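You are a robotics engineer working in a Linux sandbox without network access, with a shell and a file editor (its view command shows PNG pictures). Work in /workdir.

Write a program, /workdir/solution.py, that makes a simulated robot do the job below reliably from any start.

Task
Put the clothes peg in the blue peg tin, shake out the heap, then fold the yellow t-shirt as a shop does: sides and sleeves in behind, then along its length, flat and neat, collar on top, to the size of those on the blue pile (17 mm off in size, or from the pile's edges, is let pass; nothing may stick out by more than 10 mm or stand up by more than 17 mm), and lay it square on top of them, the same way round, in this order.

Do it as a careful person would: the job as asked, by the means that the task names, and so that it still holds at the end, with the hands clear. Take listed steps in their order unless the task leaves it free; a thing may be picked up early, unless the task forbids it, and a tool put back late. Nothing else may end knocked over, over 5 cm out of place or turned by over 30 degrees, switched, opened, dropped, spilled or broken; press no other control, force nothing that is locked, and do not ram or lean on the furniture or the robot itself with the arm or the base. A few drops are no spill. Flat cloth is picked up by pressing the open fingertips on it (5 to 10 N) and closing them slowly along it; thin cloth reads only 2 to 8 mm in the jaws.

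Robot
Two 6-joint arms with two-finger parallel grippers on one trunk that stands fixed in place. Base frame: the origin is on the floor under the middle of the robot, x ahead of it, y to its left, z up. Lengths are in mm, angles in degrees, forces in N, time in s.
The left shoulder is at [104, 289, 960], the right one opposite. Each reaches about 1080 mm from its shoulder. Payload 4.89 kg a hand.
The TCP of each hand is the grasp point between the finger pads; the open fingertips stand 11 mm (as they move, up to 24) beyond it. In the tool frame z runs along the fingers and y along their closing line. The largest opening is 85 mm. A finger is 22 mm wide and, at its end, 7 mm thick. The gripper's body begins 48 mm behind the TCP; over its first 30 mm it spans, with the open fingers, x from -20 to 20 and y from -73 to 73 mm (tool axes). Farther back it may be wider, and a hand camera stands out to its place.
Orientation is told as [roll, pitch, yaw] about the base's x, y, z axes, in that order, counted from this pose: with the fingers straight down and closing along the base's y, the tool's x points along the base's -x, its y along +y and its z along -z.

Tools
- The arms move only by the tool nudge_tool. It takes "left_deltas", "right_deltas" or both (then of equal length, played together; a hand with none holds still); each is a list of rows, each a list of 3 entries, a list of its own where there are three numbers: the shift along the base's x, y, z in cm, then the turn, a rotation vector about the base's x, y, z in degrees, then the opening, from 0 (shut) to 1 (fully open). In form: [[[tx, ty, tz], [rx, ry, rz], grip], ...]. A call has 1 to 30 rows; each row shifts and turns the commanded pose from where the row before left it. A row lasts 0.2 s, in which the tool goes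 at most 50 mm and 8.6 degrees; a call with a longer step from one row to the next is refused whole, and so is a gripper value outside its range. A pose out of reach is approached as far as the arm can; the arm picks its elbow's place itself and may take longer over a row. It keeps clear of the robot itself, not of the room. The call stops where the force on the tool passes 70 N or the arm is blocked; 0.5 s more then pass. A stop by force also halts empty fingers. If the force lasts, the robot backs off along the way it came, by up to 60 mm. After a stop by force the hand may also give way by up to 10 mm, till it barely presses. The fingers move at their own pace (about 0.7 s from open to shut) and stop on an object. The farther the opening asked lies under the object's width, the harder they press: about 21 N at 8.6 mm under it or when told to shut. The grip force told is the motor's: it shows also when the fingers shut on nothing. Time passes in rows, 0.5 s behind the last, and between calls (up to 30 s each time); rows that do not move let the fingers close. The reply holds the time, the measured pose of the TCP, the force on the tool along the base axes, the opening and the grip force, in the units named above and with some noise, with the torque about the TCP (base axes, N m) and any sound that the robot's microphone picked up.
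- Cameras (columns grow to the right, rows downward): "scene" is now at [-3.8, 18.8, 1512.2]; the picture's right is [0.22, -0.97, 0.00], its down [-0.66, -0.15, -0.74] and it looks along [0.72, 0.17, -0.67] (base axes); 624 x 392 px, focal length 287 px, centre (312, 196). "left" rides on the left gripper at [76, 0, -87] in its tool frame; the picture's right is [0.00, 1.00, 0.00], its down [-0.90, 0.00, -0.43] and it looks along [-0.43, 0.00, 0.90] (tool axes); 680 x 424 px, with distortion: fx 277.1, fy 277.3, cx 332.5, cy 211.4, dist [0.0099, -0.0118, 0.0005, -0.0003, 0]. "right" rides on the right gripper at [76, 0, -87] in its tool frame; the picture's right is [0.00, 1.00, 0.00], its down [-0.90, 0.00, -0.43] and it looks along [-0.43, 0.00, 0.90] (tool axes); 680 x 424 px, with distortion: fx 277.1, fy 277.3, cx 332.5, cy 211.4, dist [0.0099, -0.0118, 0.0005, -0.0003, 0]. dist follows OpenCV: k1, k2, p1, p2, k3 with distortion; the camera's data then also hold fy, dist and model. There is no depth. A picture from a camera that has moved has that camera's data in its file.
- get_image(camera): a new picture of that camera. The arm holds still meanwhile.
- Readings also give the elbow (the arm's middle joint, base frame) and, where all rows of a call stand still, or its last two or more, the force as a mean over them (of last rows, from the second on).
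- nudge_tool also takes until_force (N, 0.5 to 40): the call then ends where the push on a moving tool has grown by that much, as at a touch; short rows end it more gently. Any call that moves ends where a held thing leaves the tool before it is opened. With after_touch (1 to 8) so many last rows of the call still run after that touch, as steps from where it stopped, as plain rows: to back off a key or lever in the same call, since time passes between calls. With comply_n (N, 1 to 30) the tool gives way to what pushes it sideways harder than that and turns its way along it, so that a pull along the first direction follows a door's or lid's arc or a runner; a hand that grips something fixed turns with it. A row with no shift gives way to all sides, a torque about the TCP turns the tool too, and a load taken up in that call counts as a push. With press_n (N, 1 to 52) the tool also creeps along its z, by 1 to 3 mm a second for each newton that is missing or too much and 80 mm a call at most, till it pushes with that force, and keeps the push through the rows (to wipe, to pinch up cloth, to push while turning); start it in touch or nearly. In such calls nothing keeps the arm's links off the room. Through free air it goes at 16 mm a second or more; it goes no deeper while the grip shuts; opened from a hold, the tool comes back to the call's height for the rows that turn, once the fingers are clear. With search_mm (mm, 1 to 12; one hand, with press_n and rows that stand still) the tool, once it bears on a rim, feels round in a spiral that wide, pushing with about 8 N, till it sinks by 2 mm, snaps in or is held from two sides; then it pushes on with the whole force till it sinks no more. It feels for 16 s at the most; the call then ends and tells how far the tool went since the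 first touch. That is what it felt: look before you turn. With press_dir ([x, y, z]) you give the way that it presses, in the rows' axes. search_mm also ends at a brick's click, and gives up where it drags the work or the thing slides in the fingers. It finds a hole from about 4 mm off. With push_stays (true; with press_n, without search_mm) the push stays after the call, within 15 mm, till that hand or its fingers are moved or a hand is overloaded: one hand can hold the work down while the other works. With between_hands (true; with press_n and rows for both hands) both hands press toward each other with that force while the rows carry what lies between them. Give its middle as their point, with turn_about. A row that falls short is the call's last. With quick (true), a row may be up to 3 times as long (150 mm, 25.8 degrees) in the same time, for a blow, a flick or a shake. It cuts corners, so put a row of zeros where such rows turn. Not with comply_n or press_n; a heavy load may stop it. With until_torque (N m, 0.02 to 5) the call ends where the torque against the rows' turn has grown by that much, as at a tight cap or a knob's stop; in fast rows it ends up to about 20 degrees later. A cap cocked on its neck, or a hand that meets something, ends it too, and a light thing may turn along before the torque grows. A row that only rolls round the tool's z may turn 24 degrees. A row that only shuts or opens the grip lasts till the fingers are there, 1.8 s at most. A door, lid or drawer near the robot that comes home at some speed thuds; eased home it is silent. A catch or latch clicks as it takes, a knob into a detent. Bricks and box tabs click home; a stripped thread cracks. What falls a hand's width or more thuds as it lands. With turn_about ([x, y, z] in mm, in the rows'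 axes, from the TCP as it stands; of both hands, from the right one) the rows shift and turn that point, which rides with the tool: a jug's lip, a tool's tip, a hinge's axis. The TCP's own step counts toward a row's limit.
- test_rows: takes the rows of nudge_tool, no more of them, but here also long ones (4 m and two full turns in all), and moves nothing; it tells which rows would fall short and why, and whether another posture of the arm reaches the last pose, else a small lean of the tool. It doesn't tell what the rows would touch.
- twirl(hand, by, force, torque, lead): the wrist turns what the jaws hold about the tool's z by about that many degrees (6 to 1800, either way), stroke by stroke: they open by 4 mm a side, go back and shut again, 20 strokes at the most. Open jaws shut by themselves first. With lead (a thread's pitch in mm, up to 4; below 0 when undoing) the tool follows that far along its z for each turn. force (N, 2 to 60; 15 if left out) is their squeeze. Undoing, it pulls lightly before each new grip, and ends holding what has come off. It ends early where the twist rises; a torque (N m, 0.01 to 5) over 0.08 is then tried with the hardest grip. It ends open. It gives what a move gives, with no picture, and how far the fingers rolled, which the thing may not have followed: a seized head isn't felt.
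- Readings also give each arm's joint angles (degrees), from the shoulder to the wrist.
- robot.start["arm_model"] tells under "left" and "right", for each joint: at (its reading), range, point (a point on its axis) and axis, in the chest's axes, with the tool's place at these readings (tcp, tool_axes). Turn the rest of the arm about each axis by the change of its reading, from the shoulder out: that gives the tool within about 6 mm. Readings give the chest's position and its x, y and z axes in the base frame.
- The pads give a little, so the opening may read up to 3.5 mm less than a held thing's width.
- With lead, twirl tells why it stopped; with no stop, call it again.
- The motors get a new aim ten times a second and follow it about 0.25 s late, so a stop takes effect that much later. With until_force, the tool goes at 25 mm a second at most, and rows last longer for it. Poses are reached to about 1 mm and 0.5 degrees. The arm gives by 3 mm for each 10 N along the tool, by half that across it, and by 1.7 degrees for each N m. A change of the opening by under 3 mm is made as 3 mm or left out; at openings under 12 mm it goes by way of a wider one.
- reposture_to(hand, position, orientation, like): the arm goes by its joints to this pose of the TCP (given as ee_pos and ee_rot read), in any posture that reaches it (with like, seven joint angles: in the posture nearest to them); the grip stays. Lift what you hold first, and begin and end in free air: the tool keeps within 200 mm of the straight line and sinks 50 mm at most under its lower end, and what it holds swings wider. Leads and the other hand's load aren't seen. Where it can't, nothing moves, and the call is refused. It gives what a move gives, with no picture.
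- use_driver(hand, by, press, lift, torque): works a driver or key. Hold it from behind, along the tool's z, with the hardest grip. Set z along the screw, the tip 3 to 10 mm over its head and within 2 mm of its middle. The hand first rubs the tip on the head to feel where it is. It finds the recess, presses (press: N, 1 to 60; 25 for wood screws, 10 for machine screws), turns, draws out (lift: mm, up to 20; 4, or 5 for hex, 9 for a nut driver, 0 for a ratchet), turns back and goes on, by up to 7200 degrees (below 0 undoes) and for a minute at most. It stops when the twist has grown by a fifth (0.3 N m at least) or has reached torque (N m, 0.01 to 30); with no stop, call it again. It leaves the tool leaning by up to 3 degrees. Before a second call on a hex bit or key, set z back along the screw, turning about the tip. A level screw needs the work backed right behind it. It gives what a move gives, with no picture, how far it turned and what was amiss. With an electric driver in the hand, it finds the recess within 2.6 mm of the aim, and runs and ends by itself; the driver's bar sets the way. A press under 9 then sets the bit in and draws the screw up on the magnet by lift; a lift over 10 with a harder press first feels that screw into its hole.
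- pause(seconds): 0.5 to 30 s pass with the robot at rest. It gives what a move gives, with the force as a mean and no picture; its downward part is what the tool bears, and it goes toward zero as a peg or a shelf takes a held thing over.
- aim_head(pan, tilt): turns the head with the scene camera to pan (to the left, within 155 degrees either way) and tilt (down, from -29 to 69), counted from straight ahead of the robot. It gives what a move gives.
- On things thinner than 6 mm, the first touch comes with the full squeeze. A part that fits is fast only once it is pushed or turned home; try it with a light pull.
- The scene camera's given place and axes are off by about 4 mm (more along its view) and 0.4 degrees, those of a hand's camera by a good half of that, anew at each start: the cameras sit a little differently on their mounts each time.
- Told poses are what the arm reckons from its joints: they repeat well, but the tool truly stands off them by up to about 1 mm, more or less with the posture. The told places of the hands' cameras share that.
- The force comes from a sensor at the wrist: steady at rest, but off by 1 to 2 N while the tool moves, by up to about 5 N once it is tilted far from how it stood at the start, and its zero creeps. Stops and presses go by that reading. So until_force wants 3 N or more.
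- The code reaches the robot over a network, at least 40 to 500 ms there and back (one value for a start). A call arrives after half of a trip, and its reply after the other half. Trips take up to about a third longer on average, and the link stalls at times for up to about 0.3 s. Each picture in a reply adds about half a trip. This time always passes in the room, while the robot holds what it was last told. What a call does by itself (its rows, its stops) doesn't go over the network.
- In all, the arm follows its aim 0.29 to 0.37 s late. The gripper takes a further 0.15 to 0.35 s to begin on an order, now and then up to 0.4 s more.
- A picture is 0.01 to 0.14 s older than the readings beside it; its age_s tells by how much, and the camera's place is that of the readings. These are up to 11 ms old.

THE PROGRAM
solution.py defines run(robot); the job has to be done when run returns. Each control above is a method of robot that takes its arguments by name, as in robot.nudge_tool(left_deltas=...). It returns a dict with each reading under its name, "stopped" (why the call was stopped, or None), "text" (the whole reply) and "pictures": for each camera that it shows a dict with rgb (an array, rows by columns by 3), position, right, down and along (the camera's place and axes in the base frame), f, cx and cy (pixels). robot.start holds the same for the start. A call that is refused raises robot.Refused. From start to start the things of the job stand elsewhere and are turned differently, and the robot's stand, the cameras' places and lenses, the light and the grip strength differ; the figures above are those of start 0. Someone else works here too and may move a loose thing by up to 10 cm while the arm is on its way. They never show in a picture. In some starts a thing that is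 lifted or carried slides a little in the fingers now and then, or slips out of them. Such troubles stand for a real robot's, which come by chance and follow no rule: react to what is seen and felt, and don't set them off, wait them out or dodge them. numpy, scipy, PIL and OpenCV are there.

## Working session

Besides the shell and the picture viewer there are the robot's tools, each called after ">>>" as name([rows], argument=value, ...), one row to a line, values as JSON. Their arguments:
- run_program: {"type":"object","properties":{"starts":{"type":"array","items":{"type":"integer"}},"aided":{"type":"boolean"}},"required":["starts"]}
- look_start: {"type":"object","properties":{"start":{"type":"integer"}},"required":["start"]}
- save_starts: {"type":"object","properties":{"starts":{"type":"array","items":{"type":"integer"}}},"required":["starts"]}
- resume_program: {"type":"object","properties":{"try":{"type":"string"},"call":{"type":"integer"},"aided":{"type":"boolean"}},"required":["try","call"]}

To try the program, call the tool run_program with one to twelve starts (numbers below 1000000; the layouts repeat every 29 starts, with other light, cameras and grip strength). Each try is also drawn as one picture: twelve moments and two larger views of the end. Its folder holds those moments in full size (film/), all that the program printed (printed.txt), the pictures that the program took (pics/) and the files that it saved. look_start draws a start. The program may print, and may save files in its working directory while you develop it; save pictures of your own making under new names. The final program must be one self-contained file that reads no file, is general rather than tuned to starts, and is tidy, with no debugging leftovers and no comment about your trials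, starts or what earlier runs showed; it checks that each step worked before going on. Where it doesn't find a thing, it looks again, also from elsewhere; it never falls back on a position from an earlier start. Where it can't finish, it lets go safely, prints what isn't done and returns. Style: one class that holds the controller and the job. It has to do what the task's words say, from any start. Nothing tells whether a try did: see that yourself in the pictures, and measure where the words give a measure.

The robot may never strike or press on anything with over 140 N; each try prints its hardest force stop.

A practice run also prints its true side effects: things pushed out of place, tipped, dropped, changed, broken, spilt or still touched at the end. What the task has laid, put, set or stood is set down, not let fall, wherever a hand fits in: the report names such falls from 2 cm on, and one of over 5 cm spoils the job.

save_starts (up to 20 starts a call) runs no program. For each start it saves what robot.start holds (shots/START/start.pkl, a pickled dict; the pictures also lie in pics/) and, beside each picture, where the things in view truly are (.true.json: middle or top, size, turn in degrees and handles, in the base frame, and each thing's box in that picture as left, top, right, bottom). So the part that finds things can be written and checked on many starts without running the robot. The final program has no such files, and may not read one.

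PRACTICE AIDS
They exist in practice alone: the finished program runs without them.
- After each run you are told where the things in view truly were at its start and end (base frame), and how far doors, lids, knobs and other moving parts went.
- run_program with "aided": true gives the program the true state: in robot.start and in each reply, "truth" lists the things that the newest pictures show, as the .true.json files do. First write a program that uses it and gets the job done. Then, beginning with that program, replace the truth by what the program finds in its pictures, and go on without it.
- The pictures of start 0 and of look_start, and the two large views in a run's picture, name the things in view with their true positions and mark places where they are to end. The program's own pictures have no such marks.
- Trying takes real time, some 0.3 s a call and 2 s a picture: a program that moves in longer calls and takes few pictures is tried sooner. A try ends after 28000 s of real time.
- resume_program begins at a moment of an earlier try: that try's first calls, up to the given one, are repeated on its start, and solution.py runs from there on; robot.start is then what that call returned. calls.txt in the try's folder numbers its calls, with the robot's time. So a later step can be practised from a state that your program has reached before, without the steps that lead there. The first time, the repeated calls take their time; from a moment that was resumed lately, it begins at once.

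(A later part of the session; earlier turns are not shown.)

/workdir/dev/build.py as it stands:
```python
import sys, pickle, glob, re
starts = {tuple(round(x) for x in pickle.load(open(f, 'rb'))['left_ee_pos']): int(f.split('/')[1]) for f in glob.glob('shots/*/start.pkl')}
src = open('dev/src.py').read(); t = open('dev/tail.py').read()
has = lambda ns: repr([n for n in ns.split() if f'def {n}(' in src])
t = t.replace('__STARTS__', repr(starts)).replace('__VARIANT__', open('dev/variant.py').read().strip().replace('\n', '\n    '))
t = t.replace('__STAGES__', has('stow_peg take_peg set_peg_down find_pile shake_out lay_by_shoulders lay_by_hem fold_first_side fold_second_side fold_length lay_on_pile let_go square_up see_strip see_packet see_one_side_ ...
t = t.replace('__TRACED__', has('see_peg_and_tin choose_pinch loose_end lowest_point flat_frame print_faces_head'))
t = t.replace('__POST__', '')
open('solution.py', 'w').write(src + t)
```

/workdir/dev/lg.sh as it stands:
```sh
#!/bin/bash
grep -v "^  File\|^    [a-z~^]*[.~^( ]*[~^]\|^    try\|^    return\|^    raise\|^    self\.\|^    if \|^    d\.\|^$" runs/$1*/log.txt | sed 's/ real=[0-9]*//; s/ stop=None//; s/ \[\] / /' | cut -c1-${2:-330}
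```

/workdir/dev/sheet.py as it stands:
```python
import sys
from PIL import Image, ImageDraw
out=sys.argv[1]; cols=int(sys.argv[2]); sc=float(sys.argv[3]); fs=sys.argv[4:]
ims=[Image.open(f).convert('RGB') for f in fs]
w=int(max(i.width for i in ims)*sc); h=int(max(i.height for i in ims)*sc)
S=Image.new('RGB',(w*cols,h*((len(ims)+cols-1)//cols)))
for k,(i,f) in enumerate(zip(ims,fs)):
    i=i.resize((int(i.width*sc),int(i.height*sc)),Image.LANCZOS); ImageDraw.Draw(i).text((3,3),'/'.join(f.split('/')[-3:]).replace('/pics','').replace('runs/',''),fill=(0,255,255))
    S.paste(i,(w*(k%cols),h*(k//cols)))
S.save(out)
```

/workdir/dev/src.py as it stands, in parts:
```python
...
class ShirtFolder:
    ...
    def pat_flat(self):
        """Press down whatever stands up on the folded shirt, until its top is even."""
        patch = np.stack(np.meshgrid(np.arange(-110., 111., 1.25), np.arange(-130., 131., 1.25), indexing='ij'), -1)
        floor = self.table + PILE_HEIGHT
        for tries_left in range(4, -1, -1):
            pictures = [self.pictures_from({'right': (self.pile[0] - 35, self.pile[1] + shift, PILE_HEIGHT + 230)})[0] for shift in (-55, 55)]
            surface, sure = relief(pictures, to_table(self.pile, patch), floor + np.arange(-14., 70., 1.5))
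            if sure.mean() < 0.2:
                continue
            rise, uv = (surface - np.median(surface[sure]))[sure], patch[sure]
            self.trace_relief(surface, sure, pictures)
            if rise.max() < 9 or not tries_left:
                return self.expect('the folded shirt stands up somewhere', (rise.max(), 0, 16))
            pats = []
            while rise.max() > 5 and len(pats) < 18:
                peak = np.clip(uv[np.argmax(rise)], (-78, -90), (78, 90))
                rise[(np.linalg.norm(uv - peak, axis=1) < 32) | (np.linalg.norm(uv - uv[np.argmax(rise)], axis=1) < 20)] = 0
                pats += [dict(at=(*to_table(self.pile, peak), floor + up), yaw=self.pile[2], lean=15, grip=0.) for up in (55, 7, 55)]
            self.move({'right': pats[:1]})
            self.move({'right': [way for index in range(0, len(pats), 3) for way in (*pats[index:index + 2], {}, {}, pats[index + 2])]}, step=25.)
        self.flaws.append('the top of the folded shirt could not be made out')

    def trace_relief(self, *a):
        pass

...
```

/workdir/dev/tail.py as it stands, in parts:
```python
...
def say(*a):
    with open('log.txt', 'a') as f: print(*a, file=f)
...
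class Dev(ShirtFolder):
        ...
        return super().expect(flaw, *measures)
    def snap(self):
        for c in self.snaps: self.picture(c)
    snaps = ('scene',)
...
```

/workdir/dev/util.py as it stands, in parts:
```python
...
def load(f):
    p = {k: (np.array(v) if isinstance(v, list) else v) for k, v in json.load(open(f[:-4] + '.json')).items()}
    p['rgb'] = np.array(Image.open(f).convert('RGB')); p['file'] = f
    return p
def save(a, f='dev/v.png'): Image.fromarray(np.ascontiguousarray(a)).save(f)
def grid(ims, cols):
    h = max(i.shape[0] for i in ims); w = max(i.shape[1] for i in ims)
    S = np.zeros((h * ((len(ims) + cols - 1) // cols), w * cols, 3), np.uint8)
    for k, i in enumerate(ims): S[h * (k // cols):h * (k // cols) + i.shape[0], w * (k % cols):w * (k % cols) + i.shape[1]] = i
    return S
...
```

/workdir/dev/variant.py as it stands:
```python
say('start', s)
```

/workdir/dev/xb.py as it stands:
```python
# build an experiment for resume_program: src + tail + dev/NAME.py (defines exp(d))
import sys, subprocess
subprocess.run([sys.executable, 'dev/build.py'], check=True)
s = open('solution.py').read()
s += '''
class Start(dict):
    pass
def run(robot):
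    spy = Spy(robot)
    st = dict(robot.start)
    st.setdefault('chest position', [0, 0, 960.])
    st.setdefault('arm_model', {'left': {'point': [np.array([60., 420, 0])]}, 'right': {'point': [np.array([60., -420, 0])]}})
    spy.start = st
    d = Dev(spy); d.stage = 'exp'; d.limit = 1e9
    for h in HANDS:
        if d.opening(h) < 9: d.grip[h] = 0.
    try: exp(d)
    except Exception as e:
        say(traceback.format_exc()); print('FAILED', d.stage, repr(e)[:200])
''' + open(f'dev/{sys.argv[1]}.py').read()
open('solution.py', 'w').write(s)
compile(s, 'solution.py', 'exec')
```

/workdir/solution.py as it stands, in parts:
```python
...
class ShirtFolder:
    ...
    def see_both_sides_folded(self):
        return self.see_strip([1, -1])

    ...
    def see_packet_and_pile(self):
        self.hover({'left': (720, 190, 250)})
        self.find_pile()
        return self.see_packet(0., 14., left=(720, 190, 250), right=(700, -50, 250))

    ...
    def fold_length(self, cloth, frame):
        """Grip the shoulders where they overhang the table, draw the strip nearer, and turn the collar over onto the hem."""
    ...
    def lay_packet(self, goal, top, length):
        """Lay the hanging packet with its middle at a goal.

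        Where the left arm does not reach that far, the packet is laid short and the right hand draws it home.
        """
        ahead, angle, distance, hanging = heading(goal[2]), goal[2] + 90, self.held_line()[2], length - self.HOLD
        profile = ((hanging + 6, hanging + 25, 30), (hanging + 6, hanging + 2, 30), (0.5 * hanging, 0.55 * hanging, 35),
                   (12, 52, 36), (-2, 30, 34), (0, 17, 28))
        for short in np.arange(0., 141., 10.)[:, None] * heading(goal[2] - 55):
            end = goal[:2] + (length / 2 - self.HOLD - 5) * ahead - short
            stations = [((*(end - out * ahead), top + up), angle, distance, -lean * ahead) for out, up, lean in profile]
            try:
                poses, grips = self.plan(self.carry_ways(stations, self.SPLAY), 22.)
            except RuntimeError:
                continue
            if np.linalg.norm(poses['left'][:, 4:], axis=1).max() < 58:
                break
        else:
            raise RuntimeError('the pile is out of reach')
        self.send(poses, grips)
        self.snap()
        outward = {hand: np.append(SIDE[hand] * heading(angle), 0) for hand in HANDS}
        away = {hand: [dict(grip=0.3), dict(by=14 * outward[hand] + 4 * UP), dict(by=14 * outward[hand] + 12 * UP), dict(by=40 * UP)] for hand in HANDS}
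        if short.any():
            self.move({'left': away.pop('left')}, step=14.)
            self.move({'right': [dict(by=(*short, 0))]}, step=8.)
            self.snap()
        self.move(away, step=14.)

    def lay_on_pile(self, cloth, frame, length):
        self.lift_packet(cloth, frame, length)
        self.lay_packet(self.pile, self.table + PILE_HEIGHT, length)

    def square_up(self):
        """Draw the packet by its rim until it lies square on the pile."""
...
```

View /workdir/dev/v.png

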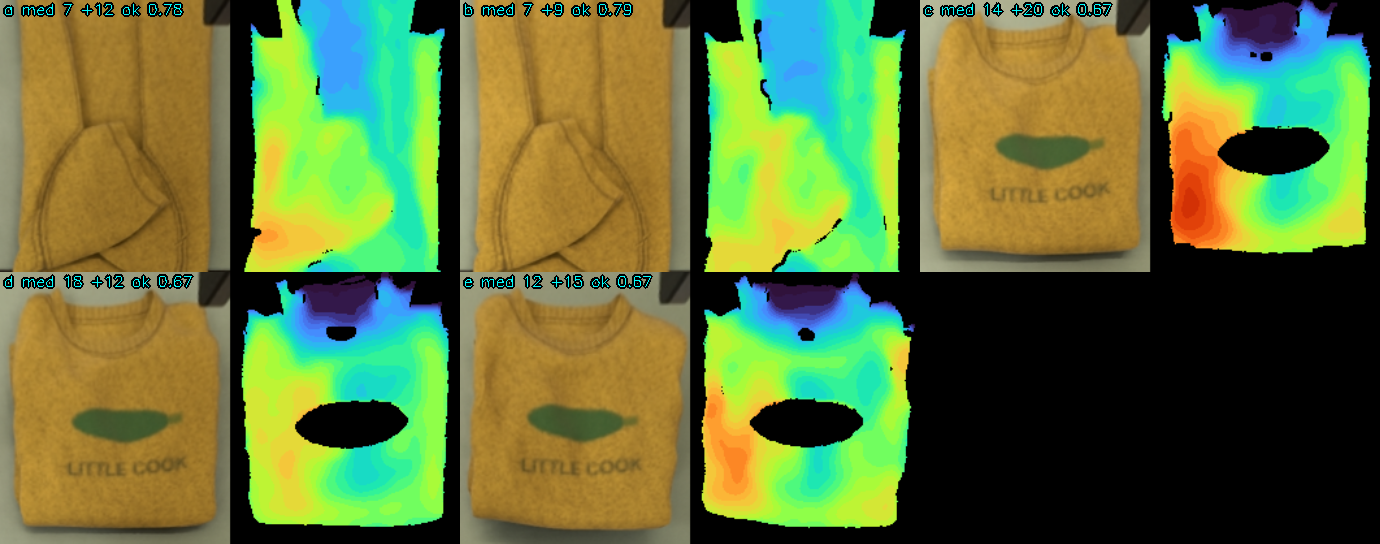

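```bash
cd /workdir; cat dev/t18.py; cat dev/mock.py | sed -n 1,140p
```

```text
import sys, json, glob; sys.path.insert(0, '/workdir/dev')
from mock import *
import itertools
for pile in itertools.product((740, 800, 860), (-225, -310, -395), (-25, 0, 25)):
    pile = np.array(pile, float); st = 0
    f = Fake(st, pile)
    f.front = True; f.frame = np.array([875, 42, 0], float); f.z = 754; f.polys = fold(fold(fold([OUTLINE], (1, 0), 94.5), (-1, 0), 94.5), (0, 1), 229)
    log = []
    class M(Dev):
        def send(s, poses, grips, **k):
            P = {**s.pose, **poses}
            g = s.clearance(P, {h: max(grips.get(h, [s.grip[h]])) for h in HANDS})
            if s.stage == 'lay_on_pile': log.append((round(g.min()), {h: p for h, p in poses.items()}))
            return super().send(poses, grips, **k)
    d = M(Spy(f)); d.stage = ''; d.edge = 590.; d.pile = f.pile
    seen = d.see_packet_and_pile(); t = time.process_time()
    try: d.lay_on_pile(*seen)
    except Exception as e: print(repr(e))
    P = log[3][1]
    print(st, pile.round(), 'gap', min(g for g, _ in log), 'cpu %.1f' % (time.process_time() - t), 'short', round(np.linalg.norm(log[5][1]['right'][-1] - log[5][1]['right'][0])) if len(log) > 5 else 0, 'lean L', P['left'][-1, 4:].round(), 'R', P['right'][-1, 4:].round())
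import sys, os, pickle, time
sys.path.insert(0, '/workdir'); os.makedirs('/tmp/m', exist_ok=True)
import numpy as np, cv2
import solution as S
from solution import *
os.chdir('/tmp/m')
def clip(poly, n, c):
    out = []
    for a, b in zip(poly, np.roll(poly, -1, 0)):
        da, db = a @ n - c, b @ n - c
        if da <= 0: out.append(a)
        if da * db < 0: out.append(a + (b - a) * da / (da - db))
    return np.array(out)
def fold(polys, n, c):
    n = np.array(n, float); out = []
    for p in polys:
        a, b = clip(p, n, c), clip(p, -n, -c)
        if len(a): out.append(a)
        if len(b): out.append(b - 2 * (b @ n - c)[:, None] * n)
    return out
def rect(c, w, l, a): return to_table(np.array([*c, a]), np.array([(-w, -l), (w, -l), (w, l), (-w, l)]) / 2)
class Fake:
    class Refused(Exception): pass
    def __init__(s, start, pile):
        s.start = pickle.load(open(f'/workdir/shots/{start}/start.pkl', 'rb')); s.r = dict(s.start); s.t = 0
        s.R = {h: Rotation.from_euler('xyz', s.r[h + '_ee_rot'], degrees=True).as_matrix() @ DOWN for h in HANDS}
        s.P = {h: np.array(s.r[h + '_ee_pos']) for h in HANDS}; s.g = {h: 1 for h in HANDS}
        s.peg = (np.array([850., 420]), -30); s.pile = pile; s.inpeg = False
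        s.frame = np.array([810., 40, 0]); s.polys = [np.array([(-70, -70), (70, -80), (90, -20), (150, -20), (150, 30), (70, 70), (-70, 70.)])]; s.front = False; s.hangprint = True; s.z = 744
        s.F = ShirtFolder(s)
    def aim_head(s, **k): return s.r
    def nudge_tool(s, **k):
        s.r = dict(s.r); s.r['stopped'] = None; s.r['text'] = ''
        for h in HANDS:
            rows = k.get(h + '_deltas', [])
            assert len(rows) <= 30
            for d, rv, g in rows:
                m = 3 if k.get('quick') else 1
                assert np.linalg.norm(d) <= 5 * m and np.linalg.norm(rv) <= 8.6 * m and 0 <= g <= 1, (d, rv, g)
                s.P[h] = s.P[h] + 10 * np.array(d); s.R[h] = Rotation.from_rotvec(rv, degrees=True).as_matrix() @ s.R[h]
                tip = s.P[h] + 24 * s.R[h][:, 2]
                if g == 0 and s.g[h] > 0 and np.linalg.norm(tip[:2] - s.peg[0]) < 10 and tip[2] < 750 and s.peg[0][1] < 500: s.inpeg = True
                if g > 0 and s.inpeg: s.inpeg = False; s.peg = (tip[:2], 0)
                s.g[h] = g
                if 'until_force' in k and tip[2] < 739: s.r['stopped'] = 'touch'; break
                assert tip[2] > 737 or tip[0] < 593 or s.g[h] == 1 and tip[0] < 612, tip
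                s.r[h + '_ee_pos'] = s.P[h].tolist(); s.r[h + '_ee_rot'] = Rotation.from_matrix(s.R[h] @ DOWN).as_euler('xyz', degrees=True).tolist()
                s.F.reading = s.r; sp = s.F.balls(h, s.F.measured(h, 0), 0)[2][0]
                if sp < 8: print('SPARE', h, round(sp), np.round(tip), list(k))
            s.r[h + '_ee_pos'] = np.round(s.P[h], 1).tolist(); s.r[h + '_ee_rot'] = Rotation.from_matrix(s.R[h] @ DOWN).as_euler('xyz', degrees=True).tolist()
            s.r[h + '_opening'] = 85 * s.g[h] or (15 if s.inpeg else 4)
        s.t += 0.9 + 0.2 * max(len(v) for a, v in k.items() if 'deltas' in a); s.r['time_s'] = s.t
        return s.r
    def get_image(s, camera):
        p = dict(s.start['pictures'][camera]); s.t += .4
        if camera != 'scene':
            R = s.R[camera]; p.update(position=s.P[camera] + R @ [76, 0, -87], right=R @ [0, 1, 0], down=R @ unit([-.9, 0, -.43]), along=R @ unit([-.43, 0, .9]))
        else: p.update(right=np.array([0, -1., 0]), down=np.array([-.47, 0, -.883]), along=np.array([.883, 0, -.47]))
        im = np.zeros_like(p['rgb']); im[:] = (40, 30, 30)
        def draw(P, z, c):
            P = np.c_[P, np.full(len(P), z)] if z else P
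            cv2.fillPoly(im, [np.round(np.c_[project(p, P)] * 16).astype(np.int32)], c, shift=4)
        if camera != 'scene' and R[2, 2] < -0.9: draw(rim(np.array([(590, -700), (1250, -700), (1250, 700), (590, 700.)]), 20)[0], 740, (165, 168, 140))
        draw(rect((920, 540), 90, 120, 0), 766, (60, 92, 130)); draw(rect(s.peg[0], 16, 72, s.peg[1]), 748, (170, 120, 60))
        draw(to_table(s.pile, np.array([(-94, -105), (-50, -114), (0, -98), (50, -114), (94, -105), (94, 114), (-94, 114)])), 778, (75, 125, 150))
        up = [h for h in HANDS if s.g[h] == 0 and s.P[h][2] > 950]
        if len(up) == 1:
            for a in (0, 60, 120): draw(s.P[up[0]] + np.array([(0, 0, 0), (*(50 * heading(a)), -300), (0, 0, -425), (*(-50 * heading(a)), -300)]), 0, (220, 170, 60))
        elif len(up) == 2:
            m = (s.P['left'] + s.P['right']) / 2
            draw(m + np.array([(0, 160, 0), (0, -160, 0), (0, -160, -400), (0, 160, -400)]), 0, (220, 170, 60))
            if s.hangprint: draw(m + np.array([(0, 40, -90), (0, -40, -90), (0, -40, -120), (0, 40, -120)]), 0, (60, 110, 50))
        else:
            for q in s.polys: draw(to_table(s.frame, q), s.z, (220, 170, 60))
            if s.front: draw(to_table(s.frame, rect((6, 137), 27, 89, 0)), s.z, (60, 110, 50))
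        p['rgb'] = im
        return {'pictures': {camera: p}}
SEGS = []
def trial(start, pile, mirror, kind):
    f = Fake(start, np.array(pile, float))
    class M(Dev):
        limit = 900
        def send(s, poses, grips, **k):
            n = len(next(iter(poses.values())))
            SEGS.append((s.stage, {h: np.round(poses[h] if h in poses else np.tile(s.pose[h], (n, 1)), 1).tolist() for h in HANDS}, {h: max(grips.get(h, [s.grip[h]])) for h in HANDS}))
            return super().send(poses, grips, **k)
        def shake_out(s, *a):
            super().shake_out(*a)
            if kind == 2: f.polys = fold([OUTLINE], (0, -1), -125); f.frame = np.array([500., 180, 180]); f.front = False; return
            n = unit([-309 * mirror, -405]) * -1; f.polys = fold([OUTLINE], n, n @ (251 * mirror, 113))
            f.frame = np.array([870., max(115, pile[1] + 395) + 125 * mirror, 37.3 * mirror])
        def lay_by_shoulders(s, *a):
            f.hangprint = mirror > 0
            super().lay_by_shoulders(*a); m, ang, _ = s.held_line(); c = 90 * np.sign(m[1] - 180)
            f.frame = np.array([*(m[:2] + 55 * heading(c)), c]); f.polys = [OUTLINE]; f.front = True
            if kind == 1: f.polys = fold([OUTLINE], (0, -1), -60); f.front = False
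        def lay_by_hem(s, *a):
            f.hangprint = mirror < 0
            super().lay_by_hem(*a); m, ang, _ = s.held_line(); c = -90 * np.sign(m[1] - 180)
            f.front = True
            f.frame = np.array([*(m[:2] + 400 * heading(c)), c]); f.polys = [OUTLINE]
        def fold_first_side(s, *a):
            super().fold_first_side(*a); f.front = False; f.frame = np.array([544., 33, 180]); f.polys = fold([OUTLINE], (1, 0), 94.5)
        def fold_second_side(s, *a):
            super().fold_second_side(*a); f.polys = fold(f.polys, (-1, 0), 94.5)
        def fold_length(s, *a):
            super().fold_length(*a); f.polys = fold(f.polys, (0, 1), 229); f.frame = np.array([875., 42, 0]); f.front = True; f.z = 754
        def lay_on_pile(s, *a):
            super().lay_on_pile(*a); f.z = 794; f.frame = np.array([*to_table(f.pile, (12 * mirror, -112)), f.pile[2] + 3 * kind])
        def pinch(s, *a):
            super().pinch(*a)
            if s.stage == 'square_up': f.frame = np.array([*to_table(s.pile, (0, -112)), f.pile[2]])
        def hang(s, *a):
            s.swapped = s.pose['left'][0] < s.pose['right'][0] - 200
            if s.swapped: f.hangprint = not f.hangprint
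            return super().hang(*a)
    say('######', start, pile, mirror, kind)
    d = M(Spy(f)); d.stage = ''; t = time.process_time()
    try: d.run()
    except Exception as e: say(traceback.format_exc()); print('FAILED', d.stage, repr(e))
    print(start, 'sim', round(f.t), 'calls', d.robot.n, 'cpu', round(time.process_time() - t, 1))
if __name__ == '__main__':
    open('log.txt', 'w')
    for a in [(0, (826, -380, -22), 1, 0), (1, (737, -239, 2), -1, 1), (2, (860, -340, 22), -1, 2), (3, (824, -218, -15), 1, 1)]: trial(*a)
    pickle.dump(SEGS, open('/tmp/m/segs.pkl', 'wb'))
```

```bash
cd /workdir; python - <<'EOF'
t = open('dev/tail.py').read()
if 'trace_relief' not in t:
    t = t.replace('''    def snap(self):
''', '''    def trace_relief(self, surface, sure, pictures):
        pickle.dump((pictures, self.pile), open(f'relief_{self.robot.n:03d}.pkl', 'wb'))
        say('    RELIEF med %.0f rise %.0f sure %.2f' % (np.median(surface[sure]) - 782, surface[sure].max() - np.median(surface[sure]), sure.mean()))
    def snap(self):
''')
open('dev/tail.py', 'w').write(t)
b = open('dev/build.py').read().replace('square_up see_strip', 'square_up pat_flat see_strip'); open('dev/build.py', 'w').write(b)
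m = open('dev/mock.py').read()
if 'fake_relief' not in m:
    m = m.replace('''SEGS = []
''', '''SEGS = []
def fake_relief(pictures, grid, heights):
    fake_relief.n += 1
    rs = np.random.RandomState(fake_relief.n); H = ndimage.gaussian_filter(rs.randn(*grid.shape[:2]), 14)
    return 800 + H / H.max() * (14 if fake_relief.n % 3 else 6), np.ones(H.shape, bool)
fake_relief.n = 0; S.relief = fake_relief
''')
open('dev/mock.py', 'w').write(m)
EOF
python dev/build.py; python dev/mock.py 2>&1 | tail -9; python dev/t18.py; python - <<'EOF'
import json, glob
out = []
for s in range(29):
    for f in glob.glob(f'/workdir/shots/{s}/pics/*scene*.true.json') + glob.glob(f'/workdir/shots/{s}/*scene*.true.json'):
        t = json.load(open(f)); t = t if isinstance(t, list) else t.get('things', t)
        b = [x for x in t if 'folded' in x['name']]
        if b: b = max(b, key=lambda x: x['centre'][2]); out.append((s, round(b['centre'][0]), round(b['centre'][1]), [v for k, v in b.items() if 'turn' in k or 'yaw' in k]))
        break
print(out)
EOF
```

```text
  cv2.fillPoly(im, [np.round(np.c_[project(p, P)] * 16).astype(np.int32)], c, shift=4)
Done.
0 sim 262 calls 131 cpu 3.8
Done.
1 sim 323 calls 158 cpu 4.8
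Done.
2 sim 290 calls 143 cpu 4.4
Done.
3 sim 288 calls 143 cpu 4.3
0 [ 740. -225.  -25.] gap 49 cpu 0.1 short 0 lean L [-20.  23.] R [-30.   1.]
0 [ 740. -225.    0.] gap 49 cpu 0.1 short 0 lean L [-28.  12.] R [-28. -12.]
0 [ 740. -225.   25.] gap 49 cpu 0.1 short 0 lean L [-30.  -1.] R [-20. -23.]
0 [ 740. -310.  -25.] gap 49 cpu 0.1 short 0 lean L [-20.  23.] R [-30.   1.]
0 [ 740. -310.    0.] gap 49 cpu 0.1 short 0 lean L [-28.  12.] R [-28. -12.]
0 [ 740. -310.   25.] gap 22 cpu 0.2 short 0 lean L [-30.  -1.] R [-20. -23.]
0 [ 740. -395.  -25.] gap 49 cpu 0.2 short 0 lean L [-28.  39.] R [-30.   3.]
0 [ 740. -395.    0.] gap 48 cpu 0.2 short 0 lean L [-34.  18.] R [-28.   0.]
0 [ 740. -395.   25.] gap 5 cpu 0.3 short 0 lean L [-36.   5.] R [-20.  -5.]
0 [ 800. -225.  -25.] gap 49 cpu 0.1 short 0 lean L [-20.  23.] R [-30.   1.]
0 [ 800. -225.    0.] gap 49 cpu 0.1 short 0 lean L [-28.  12.] R [-28. -12.]
0 [ 800. -225.   25.] gap 49 cpu 0.1 short 0 lean L [-30.  -1.] R [-20. -23.]
0 [ 800. -310.  -25.] gap 49 cpu 0.1 short 0 lean L [-28.  31.] R [-30.   1.]
0 [ 800. -310.    0.] gap 49 cpu 0.1 short 0 lean L [-28.  14.] R [-28. -12.]
0 [ 800. -310.   25.] gap 18 cpu 0.3 short 0 lean L [-30.   1.] R [-20. -23.]
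0 [ 800. -395.  -25.] gap 49 cpu 0.5 short 50 lean L [-36.  39.] R [-30.   1.]
0 [ 800. -395.    0.] gap 49 cpu 0.4 short 10 lean L [-36.  34.] R [-28.   0.]
0 [ 800. -395.   25.] gap 11 cpu 0.3 short 0 lean L [-38.  19.] R [-20.  -3.]
0 [ 860. -225.  -25.] gap 49 cpu 0.1 short 0 lean L [-28.  29.] R [-30.   1.]
0 [ 860. -225.    0.] gap 49 cpu 0.1 short 0 lean L [-28.  12.] R [-28. -12.]
0 [ 860. -225.   25.] gap 49 cpu 0.1 short 0 lean L [-30.  -1.] R [-20. -23.]
0 [ 860. -310.  -25.] gap 49 cpu 0.4 short 40 lean L [-36.  39.] R [-30.   1.]
0 [ 860. -310.    0.] gap 49 cpu 0.2 short 0 lean L [-38.  32.] R [-28. -12.]
0 [ 860. -310.   25.] gap 38 cpu 0.3 short 0 lean L [-38.  11.] R [-20. -23.]
0 [ 860. -395.  -25.] gap 49 cpu 0.8 short 110 lean L [-40.  33.] R [-30.   1.]
0 [ 860. -395.    0.] gap 49 cpu 0.8 short 51 lean L [-44.  34.] R [-28.  -8.]
0 [ 860. -395.   25.] gap 14 cpu 0.6 short 20 lean L [-40.  33.] R [-20.  -5.]
[(4, 768, -245, [-65.0]), (5, 747, -334, [-88.0]), (7, 789, -245, [-115.0]), (8, 781, -363, [-109.0]), (9, 737, -239, [-88.0]), (10, 842, -242, [-68.0]), (11, 758, -248, [-85.0]), (12, 844, -220, [-100.0]), (16, 803, -256, [-100.0]), (17, 816, -248, [-73.0]), (20, 786, -233, [-94.0]), (24, 774, -251, [-76.0])]
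```

```bash
cd /workdir; cat > dev/x9.py <<'EOF'
def exp(d):
    d.edge = 589.1; d.pile = np.array([838.5, -298.8, -3.7]); d.snaps = ()
    global FUSSY_TIME
    FUSSY_TIME = 0
    d.fold_length(*d.see_both_sides_folded())
    d.snaps = ('scene', 'right')
    d.lay_on_pile(*d.see_packet_and_pile())
    d.square_up()
    d.pat_flat()
    d.square_up()
    print(d.flaws)
EOF
python dev/xb.py x9; sed -i 's/for short in np.arange(0., 141., 10.)/for short in np.arange(60., 141., 10.)/' solution.py
```

```text
(no output)
```

>>> resume_program(try="026_start2", call=99, aided=true)

```text
start 2: the program ran to its end; ended at 334 s after 64 calls; force stops 0; side effects: none; picture: runs/030_start2/film.png
truly, at the start (base frame, mm): clothes peg middle [784.0, 458.0, 745.0], turned -87.0 degrees; peg tin top [920.0, 540.0, 744.0], turned -90.0 degrees; yellow t-shirt middle [813.0, 54.0, 772.0], its own corners (two of the hem, then the upper outer ends) [[734.0, 50.0, 741.0], [806.0, 59.0, 741.0], [862.0, -44.0, 741.0], [758.0, 131.0, 741.0]], the middle of its top edge [897.0, 32.0, 745.0], 20% lying open
truly, at the end (base frame, mm): clothes peg middle [920.0, 539.0, 749.0], turned -90.0 degrees; peg tin top [920.0, 540.0, 744.0], turned -90.0 degrees; yellow t-shirt middle [819.0, -301.0, 792.0], its own corners (two of the hem, then the upper outer ends) [[910.0, -224.0, 792.0], [901.0, -324.0, 789.0], [858.0, -295.0, 787.0], [795.0, -256.0, 788.0]], the middle of its top edge [935.0, -297.0, 783.0], 31% lying open; folded blue t-shirt middle [842.0, -299.0, 771.0], turned -94.0 degrees; folded blue t-shirt middle [851.0, -300.0, 750.0], turned -97.0 degrees
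[]
```

```bash
cd /workdir; bash dev/lg.sh 030_start2 330 | sed -n '8,200p' | grep -v "o=85.1 R.*o=85.1"; ls runs/030_start2/pics | grep png | tr '\n' ' '
```

```text
n=6 t=221.5 rows=[1, 1] L [581.1, 111.0, 793.3] F[-0.4, -0.2, -1.6] o=2.9 R [582.6, -37.4, 793.5] F[3.6, 4.0, 0.0] o=3.2 
n=7 t=227.4 rows=[26, 26] L [872.6, 116.3, 790.2] F[-1.0, 0.1, 0.5] o=2.9 R [870.8, -32.8, 790.8] F[0.2, 0.0, 0.1] o=3.2 
n=8 t=230.4 rows=[9, 9] L [931.3, 117.0, 838.5] F[-1.0, 0.1, -0.1] o=25.6 R [931.3, -35.9, 838.1] F[1.1, 0.6, 0.0] o=25.3 
n=9 t=233.9 rows=[14] L [718.2, 189.4, 1014.6] F[-0.5, 0.2, -0.3] o=85.1 R [930.9, -34.8, 838.3] F[1.2, 0.5, -0.1] o=25.3 
== find_pile {} t=233
    TRUTH 11 {'camera': 'right'} {'corners': [[687.0, 137.0, 763.0], [682.0, -50.0, 759.0], [895.0, -50.0, 750.0], [874.0, 148.0, 743.0]], 'top_z': 778.0, 'own_corners': [[869.0, 119.0, 749.0], [854.0, 29.0, 746.0], [817.0, 52.0, 744.0], [761.0, 87.0, 750.0]], 'lies_open': 0.31, 'neck': [904.0, 55.0, 742.0]}
    -> [837.2, -300.1, -3.3]
== see_packet [0.0, 14.0] {'left': [720, 190, 250], 'right': [700, -50, 250]} t=237
    EXPECT the folded shirt is off in size [9.5, 0.81]
    EXPECT the folded shirt is not neat [1.33, 0.14, -12.6]
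    -> ['#', [911.6, 41.5, -1.3], 229.81]
== lay_on_pile ['#', [911.6, 41.5, -1.3], 229.81] {} t=239
n=15 t=242.1 rows=[7, 7] L [832.4, 139.0, 769.4] F[-0.7, -0.2, 0.2] o=42.4 R [826.6, -51.3, 769.0] F[1.4, 0.0, 0.4] o=42.4 
n=16 t=244.2 rows=[7, 7] ['press_n', 'press_dir'] L [833.2, 120.5, 770.7] F[0.1, 2.7, 8.2] o=6.1 R [827.0, -32.3, 769.7] F[1.6, -1.6, 9.6] o=5.5 
    TRUTH 18 {'camera': 'right'} {'corners': [[697.0, 137.0, 760.0], [688.0, -49.0, 760.0], [892.0, -46.0, 763.0], [914.0, 99.0, 748.0]], 'top_z': 783.0, 'own_corners': [[869.0, 117.0, 747.0], [855.0, 29.0, 746.0], [818.0, 52.0, 745.0], [764.0, 87.0, 749.0]], 'lies_open': 0.27, 'neck': [906.0, 56.0, 742.0]}
n=19 t=247.8 rows=[13, 13] L [675.2, 123.6, 979.7] F[0.0, -0.1, -1.7] o=6.1 R [669.9, -28.7, 979.6] F[1.9, 2.3, -0.7] o=5.1 
n=20 t=254.2 rows=[28, 28] L [830.1, -174.8, 817.3] F[-0.3, 0.3, -1.8] o=6.1 R [821.7, -325.8, 818.2] F[1.9, 1.5, 1.4] o=5.1 
    TRUTH 22 {'camera': 'right'} {'corners': [[714.0, -157.0, 758.0], [698.0, -338.0, 783.0], [886.0, -341.0, 833.0], [912.0, -201.0, 832.0]], 'top_z': 847.0, 'own_corners': [[875.0, -182.0, 808.0], [874.0, -273.0, 791.0], [834.0, -244.0, 786.0], [778.0, -203.0, 787.0]], 'lies_open': 0.26, 'neck': [914.0, -239.0, 809.0]}
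n=23 t=257.1 rows=[8] L [831.6, -147.4, 873.9] F[-0.7, 0.2, -1.0] o=26.0 R [821.5, -325.9, 818.1] F[1.7, 1.8, 1.5] o=5.1 
n=24 t=259.4 rows=[8] L [831.5, -147.4, 873.9] F[-1.0, 0.3, -1.2] o=26.0 R [852.0, -377.0, 817.9] F[1.2, 2.8, 1.3] o=5.1 
    TRUTH 26 {'camera': 'right'} {'corners': [[723.0, -378.0, 797.0], [917.0, -393.0, 829.0], [928.0, -196.0, 776.0], [740.0, -194.0, 808.0]], 'top_z': 834.0, 'own_corners': [[925.0, -225.0, 792.0], [903.0, -322.0, 791.0], [864.0, -288.0, 787.0], [808.0, -246.0, 791.0]], 'lies_open': 0.29, 'neck': [947.0, -295.0, 789.0]}
n=27 t=262.4 rows=[8] L [831.5, -147.4, 873.7] F[-0.8, 0.2, -1.0] o=26.0 R [851.1, -404.9, 873.6] F[1.8, 1.8, 0.0] o=25.3 
== square_up {} t=262
n=28 t=265.6 rows=[12] L [691.2, 308.4, 1131.8] F[0.1, 0.2, -0.1] o=85.1 R [851.1, -404.6, 873.9] F[1.7, 1.9, 0.0] o=25.3 
== see_packet [-3.27, 54.0] {'right': [762.2, -300.1, 310]} t=265
    TRUTH 30 {'camera': 'right'} {'corners': [[723.0, -378.0, 796.0], [928.0, -401.0, 786.0], [928.0, -196.0, 776.0], [740.0, -193.0, 808.0]], 'top_z': 819.0, 'own_corners': [[925.0, -225.0, 792.0], [904.0, -321.0, 788.0], [864.0, -288.0, 787.0], [808.0, -246.0, 791.0]], 'lies_open': 0.3, 'neck': [947.0, -293.0, 783.0]}
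    EXPECT the folded shirt is off in size [7.5, 0.22]
    EXPECT the folded shirt is not neat [3.88, 2.96, -12.32]
    -> ['#', [955.4, -307.9, -6.3], 229.22]
    choose_pinch -> {'right': [741.5, -284.4, 785.0, 83.7, 0.0, 0.0]}
n=31 t=271.4 rows=[15] L [691.4, 308.3, 1131.7] F[-0.2, -0.6, -0.1] o=85.1 R [741.1, -284.2, 808.4] F[-0.3, -0.3, 4.1] o=38.0 
n=32 t=273.3 rows=[3] ['press_n', 'press_dir'] L [691.2, 308.4, 1131.7] F[-0.1, -0.4, -0.1] o=85.1 R [743.3, -284.3, 809.2] F[3.6, -0.3, 7.4] o=5.1 
n=33 t=274.6 rows=[3] L [691.3, 308.5, 1131.7] F[-0.1, -0.2, -0.1] o=85.1 R [735.6, -294.7, 813.1] F[0.8, 0.6, -0.1] o=5.1 
n=34 t=276.6 rows=[3] L [691.5, 308.2, 1131.5] F[-0.1, -0.3, -0.2] o=85.1 R [735.9, -293.8, 868.0] F[0.7, -0.4, -0.5] o=34.4 
== see_packet [-3.27, 54.0] {'right': [762.2, -300.1, 310]} t=276
    TRUTH 36 {'camera': 'right'} {'corners': [[721.0, -206.0, 806.0], [715.0, -380.0, 792.0], [923.0, -394.0, 789.0], [914.0, -194.0, 777.0]], 'top_z': 818.0, 'own_corners': [[911.0, -221.0, 793.0], [897.0, -319.0, 788.0], [854.0, -288.0, 787.0], [794.0, -250.0, 791.0]], 'lies_open': 0.29, 'neck': [933.0, -290.0, 783.0]}
    EXPECT the folded shirt is off in size [4.5, -4.15]
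    EXPECT the folded shirt is not neat [4.39, 2.01, -14.72]
    -> ['#', [942.8, -301.6, -2.8], 224.85]
    EXPECT the shirt does not lie square on the pile [7.69]
== pat_flat {} t=279
    RELIEF med 14 rise 15 sure 0.62
n=41 t=284.2 rows=[4] L [691.2, 308.3, 1131.8] F[-0.4, 0.0, 0.0] o=85.1 R [741.8, -222.9, 859.3] F[0.9, 0.6, -0.2] o=0.0 
n=42 t=291.0 rows=[30] L [691.5, 308.4, 1131.6] F[-0.7, -0.2, -0.1] o=85.1 R [801.5, -311.1, 858.9] F[1.0, 0.9, -0.1] o=0.0 
n=43 t=297.7 rows=[30] L [691.3, 308.6, 1131.7] F[-0.1, 0.4, -0.4] o=85.1 R [733.7, -365.1, 813.2] F[-1.0, 0.5, 6.0] o=0.0 
n=44 t=298.9 rows=[3] L [691.8, 308.5, 1131.5] F[0.2, 0.4, 0.2] o=85.1 R [734.5, -365.1, 858.6] F[1.3, 1.1, -0.6] o=0.0 
    TRUTH 46 {'camera': 'right'} {'corners': [[715.0, -205.0, 791.0], [712.0, -380.0, 783.0], [922.0, -394.0, 790.0], [912.0, -194.0, 776.0]], 'top_z': 810.0, 'own_corners': [[909.0, -220.0, 792.0], [895.0, -318.0, 788.0], [852.0, -288.0, 787.0], [791.0, -249.0, 788.0]], 'lies_open': 0.3, 'neck': [931.0, -286.0, 783.0]}
    RELIEF med 10 rise 9 sure 0.66
n=49 t=303.9 rows=[4] L [691.8, 308.4, 1131.5] F[0.3, 0.3, -0.8] o=85.1 R [822.3, -229.1, 858.2] F[1.4, 0.9, 0.2] o=0.0 
n=50 t=310.6 rows=[30] L [691.4, 308.6, 1131.8] F[-0.4, -0.5, -0.2] o=85.1 R [851.4, -224.3, 814.9] F[1.1, 1.7, 9.8] o=0.0 
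n=51 t=316.9 rows=[28] L [691.7, 308.6, 1131.5] F[0.5, -0.1, -0.2] o=85.1 R [743.0, -220.7, 859.0] F[1.4, 1.2, -0.2] o=0.0 
n=52 t=318.6 rows=[5] L [691.7, 308.5, 1131.6] F[-0.2, -0.5, 0.0] o=85.1 R [796.6, -355.4, 1034.6] F[0.3, 0.1, -0.8] o=84.7 
    TRUTH 53 {'camera': 'right'} {'corners': [[715.0, -200.0, 786.0], [711.0, -377.0, 782.0], [920.0, -390.0, 791.0], [912.0, -191.0, 774.0]], 'top_z': 808.0, 'own_corners': [[908.0, -217.0, 793.0], [894.0, -315.0, 788.0], [851.0, -284.0, 787.0], [791.0, -245.0, 788.0]], 'lies_open': 0.29, 'neck': [930.0, -282.0, 783.0]}
n=54 t=320.8 rows=[3] L [691.6, 308.2, 1131.7] F[-0.1, 0.4, 0.0] o=85.1 R [796.7, -246.8, 1035.2] F[0.6, 0.6, -0.2] o=84.7 
    RELIEF med 12 rise 6 sure 0.66
    EXPECT the folded shirt stands up somewhere [6.0]
== square_up {} t=320
n=56 t=322.1 rows=[1] L [691.6, 308.3, 1131.8] F[-0.1, 0.1, -0.1] o=85.1 R [796.7, -246.7, 1035.2] F[0.5, 0.6, -0.2] o=84.7 
== see_packet [-3.27, 54.0] {'right': [762.2, -300.1, 310]} t=322
n=57 t=324.1 rows=[2] L [691.8, 308.7, 1131.5] F[-0.2, -0.3, 0.2] o=85.1 R [756.8, -300.6, 1072.7] F[0.6, 0.5, -0.4] o=84.7 
    EXPECT the folded shirt is off in size [8.0, -0.13]
    EXPECT the folded shirt is not neat [2.47, 2.49, -11.74]
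    -> ['#', [939.0, -299.0, -3.1], 228.87]
    choose_pinch -> {'right': [864.3, -383.1, 785.0, -3.1, 0.0, -0.0]}
n=59 t=326.8 rows=[9] L [691.5, 308.7, 1131.7] F[-0.7, 0.4, 0.0] o=85.1 R [862.2, -383.1, 811.2] F[-0.9, 0.1, 7.7] o=38.8 
n=60 t=328.7 rows=[3] ['press_n', 'press_dir'] L [691.6, 308.8, 1131.6] F[-0.4, 0.3, -0.2] o=85.1 R [862.0, -381.6, 812.8] F[0.8, 2.6, 6.8] o=4.0 
n=61 t=330.0 rows=[3] L [691.7, 308.6, 1131.6] F[-0.5, 0.0, -0.2] o=85.1 R [873.1, -390.2, 816.9] F[-0.2, 0.3, 0.4] o=3.6 
n=62 t=331.6 rows=[3] L [692.1, 308.4, 1131.3] F[-0.2, -0.3, -0.2] o=85.1 R [873.4, -390.3, 871.5] F[0.7, 0.0, -0.8] o=33.6 
== see_packet [-3.27, 54.0] {'right': [762.2, -300.1, 310]} t=331
    TRUTH 64 {'camera': 'right'} {'corners': [[722.0, -211.0, 791.0], [719.0, -392.0, 784.0], [929.0, -404.0, 789.0], [913.0, -194.0, 779.0]], 'top_z': 814.0, 'own_corners': [[910.0, -224.0, 792.0], [901.0, -324.0, 789.0], [858.0, -295.0, 787.0], [795.0, -256.0, 788.0]], 'lies_open': 0.31, 'neck': [935.0, -297.0, 783.0]}
    EXPECT the folded shirt is off in size [11.5, -0.0]
    EXPECT the folded shirt is not neat [3.79, 1.76, -19.92]
    -> ['#', [945.9, -305.3, -1.2], 229.0]
    EXPECT the shirt does not lie square on the pile [9.01]
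128_left.png 129_right.png 139_right.png 141_left.png 142_right.png 145_scene.png 146_right.png 149_scene.png 150_right.png 153_scene.png 154_right.png 158_right.png 165_right.png 167_right.png 169_right.png 176_right.png 178_right.png 184_right.png 186_right.png 189_right.png 196_right.png 
```

```bash
cd /workdir; python dev/vw.py 030 1.3 3; cp dev/v.png /tmp/a.png; P=runs/030_start2/pics; python dev/sheet.py /tmp/b.png 3 0.67 $P/150_right.png $P/158_right.png $P/165_right.png $P/189_right.png $P/196_right.png $P/153_scene.png; python -c "
from PIL import Image
a,b=Image.open('/tmp/a.png'),Image.open('/tmp/b.png'); c=Image.new('RGB',(max(a.width,b.width),a.height+b.height)); c.paste(a,(0,0)); c.paste(b,(0,a.height)); c.save('dev/v.png')"
```

```text
(no output)
```

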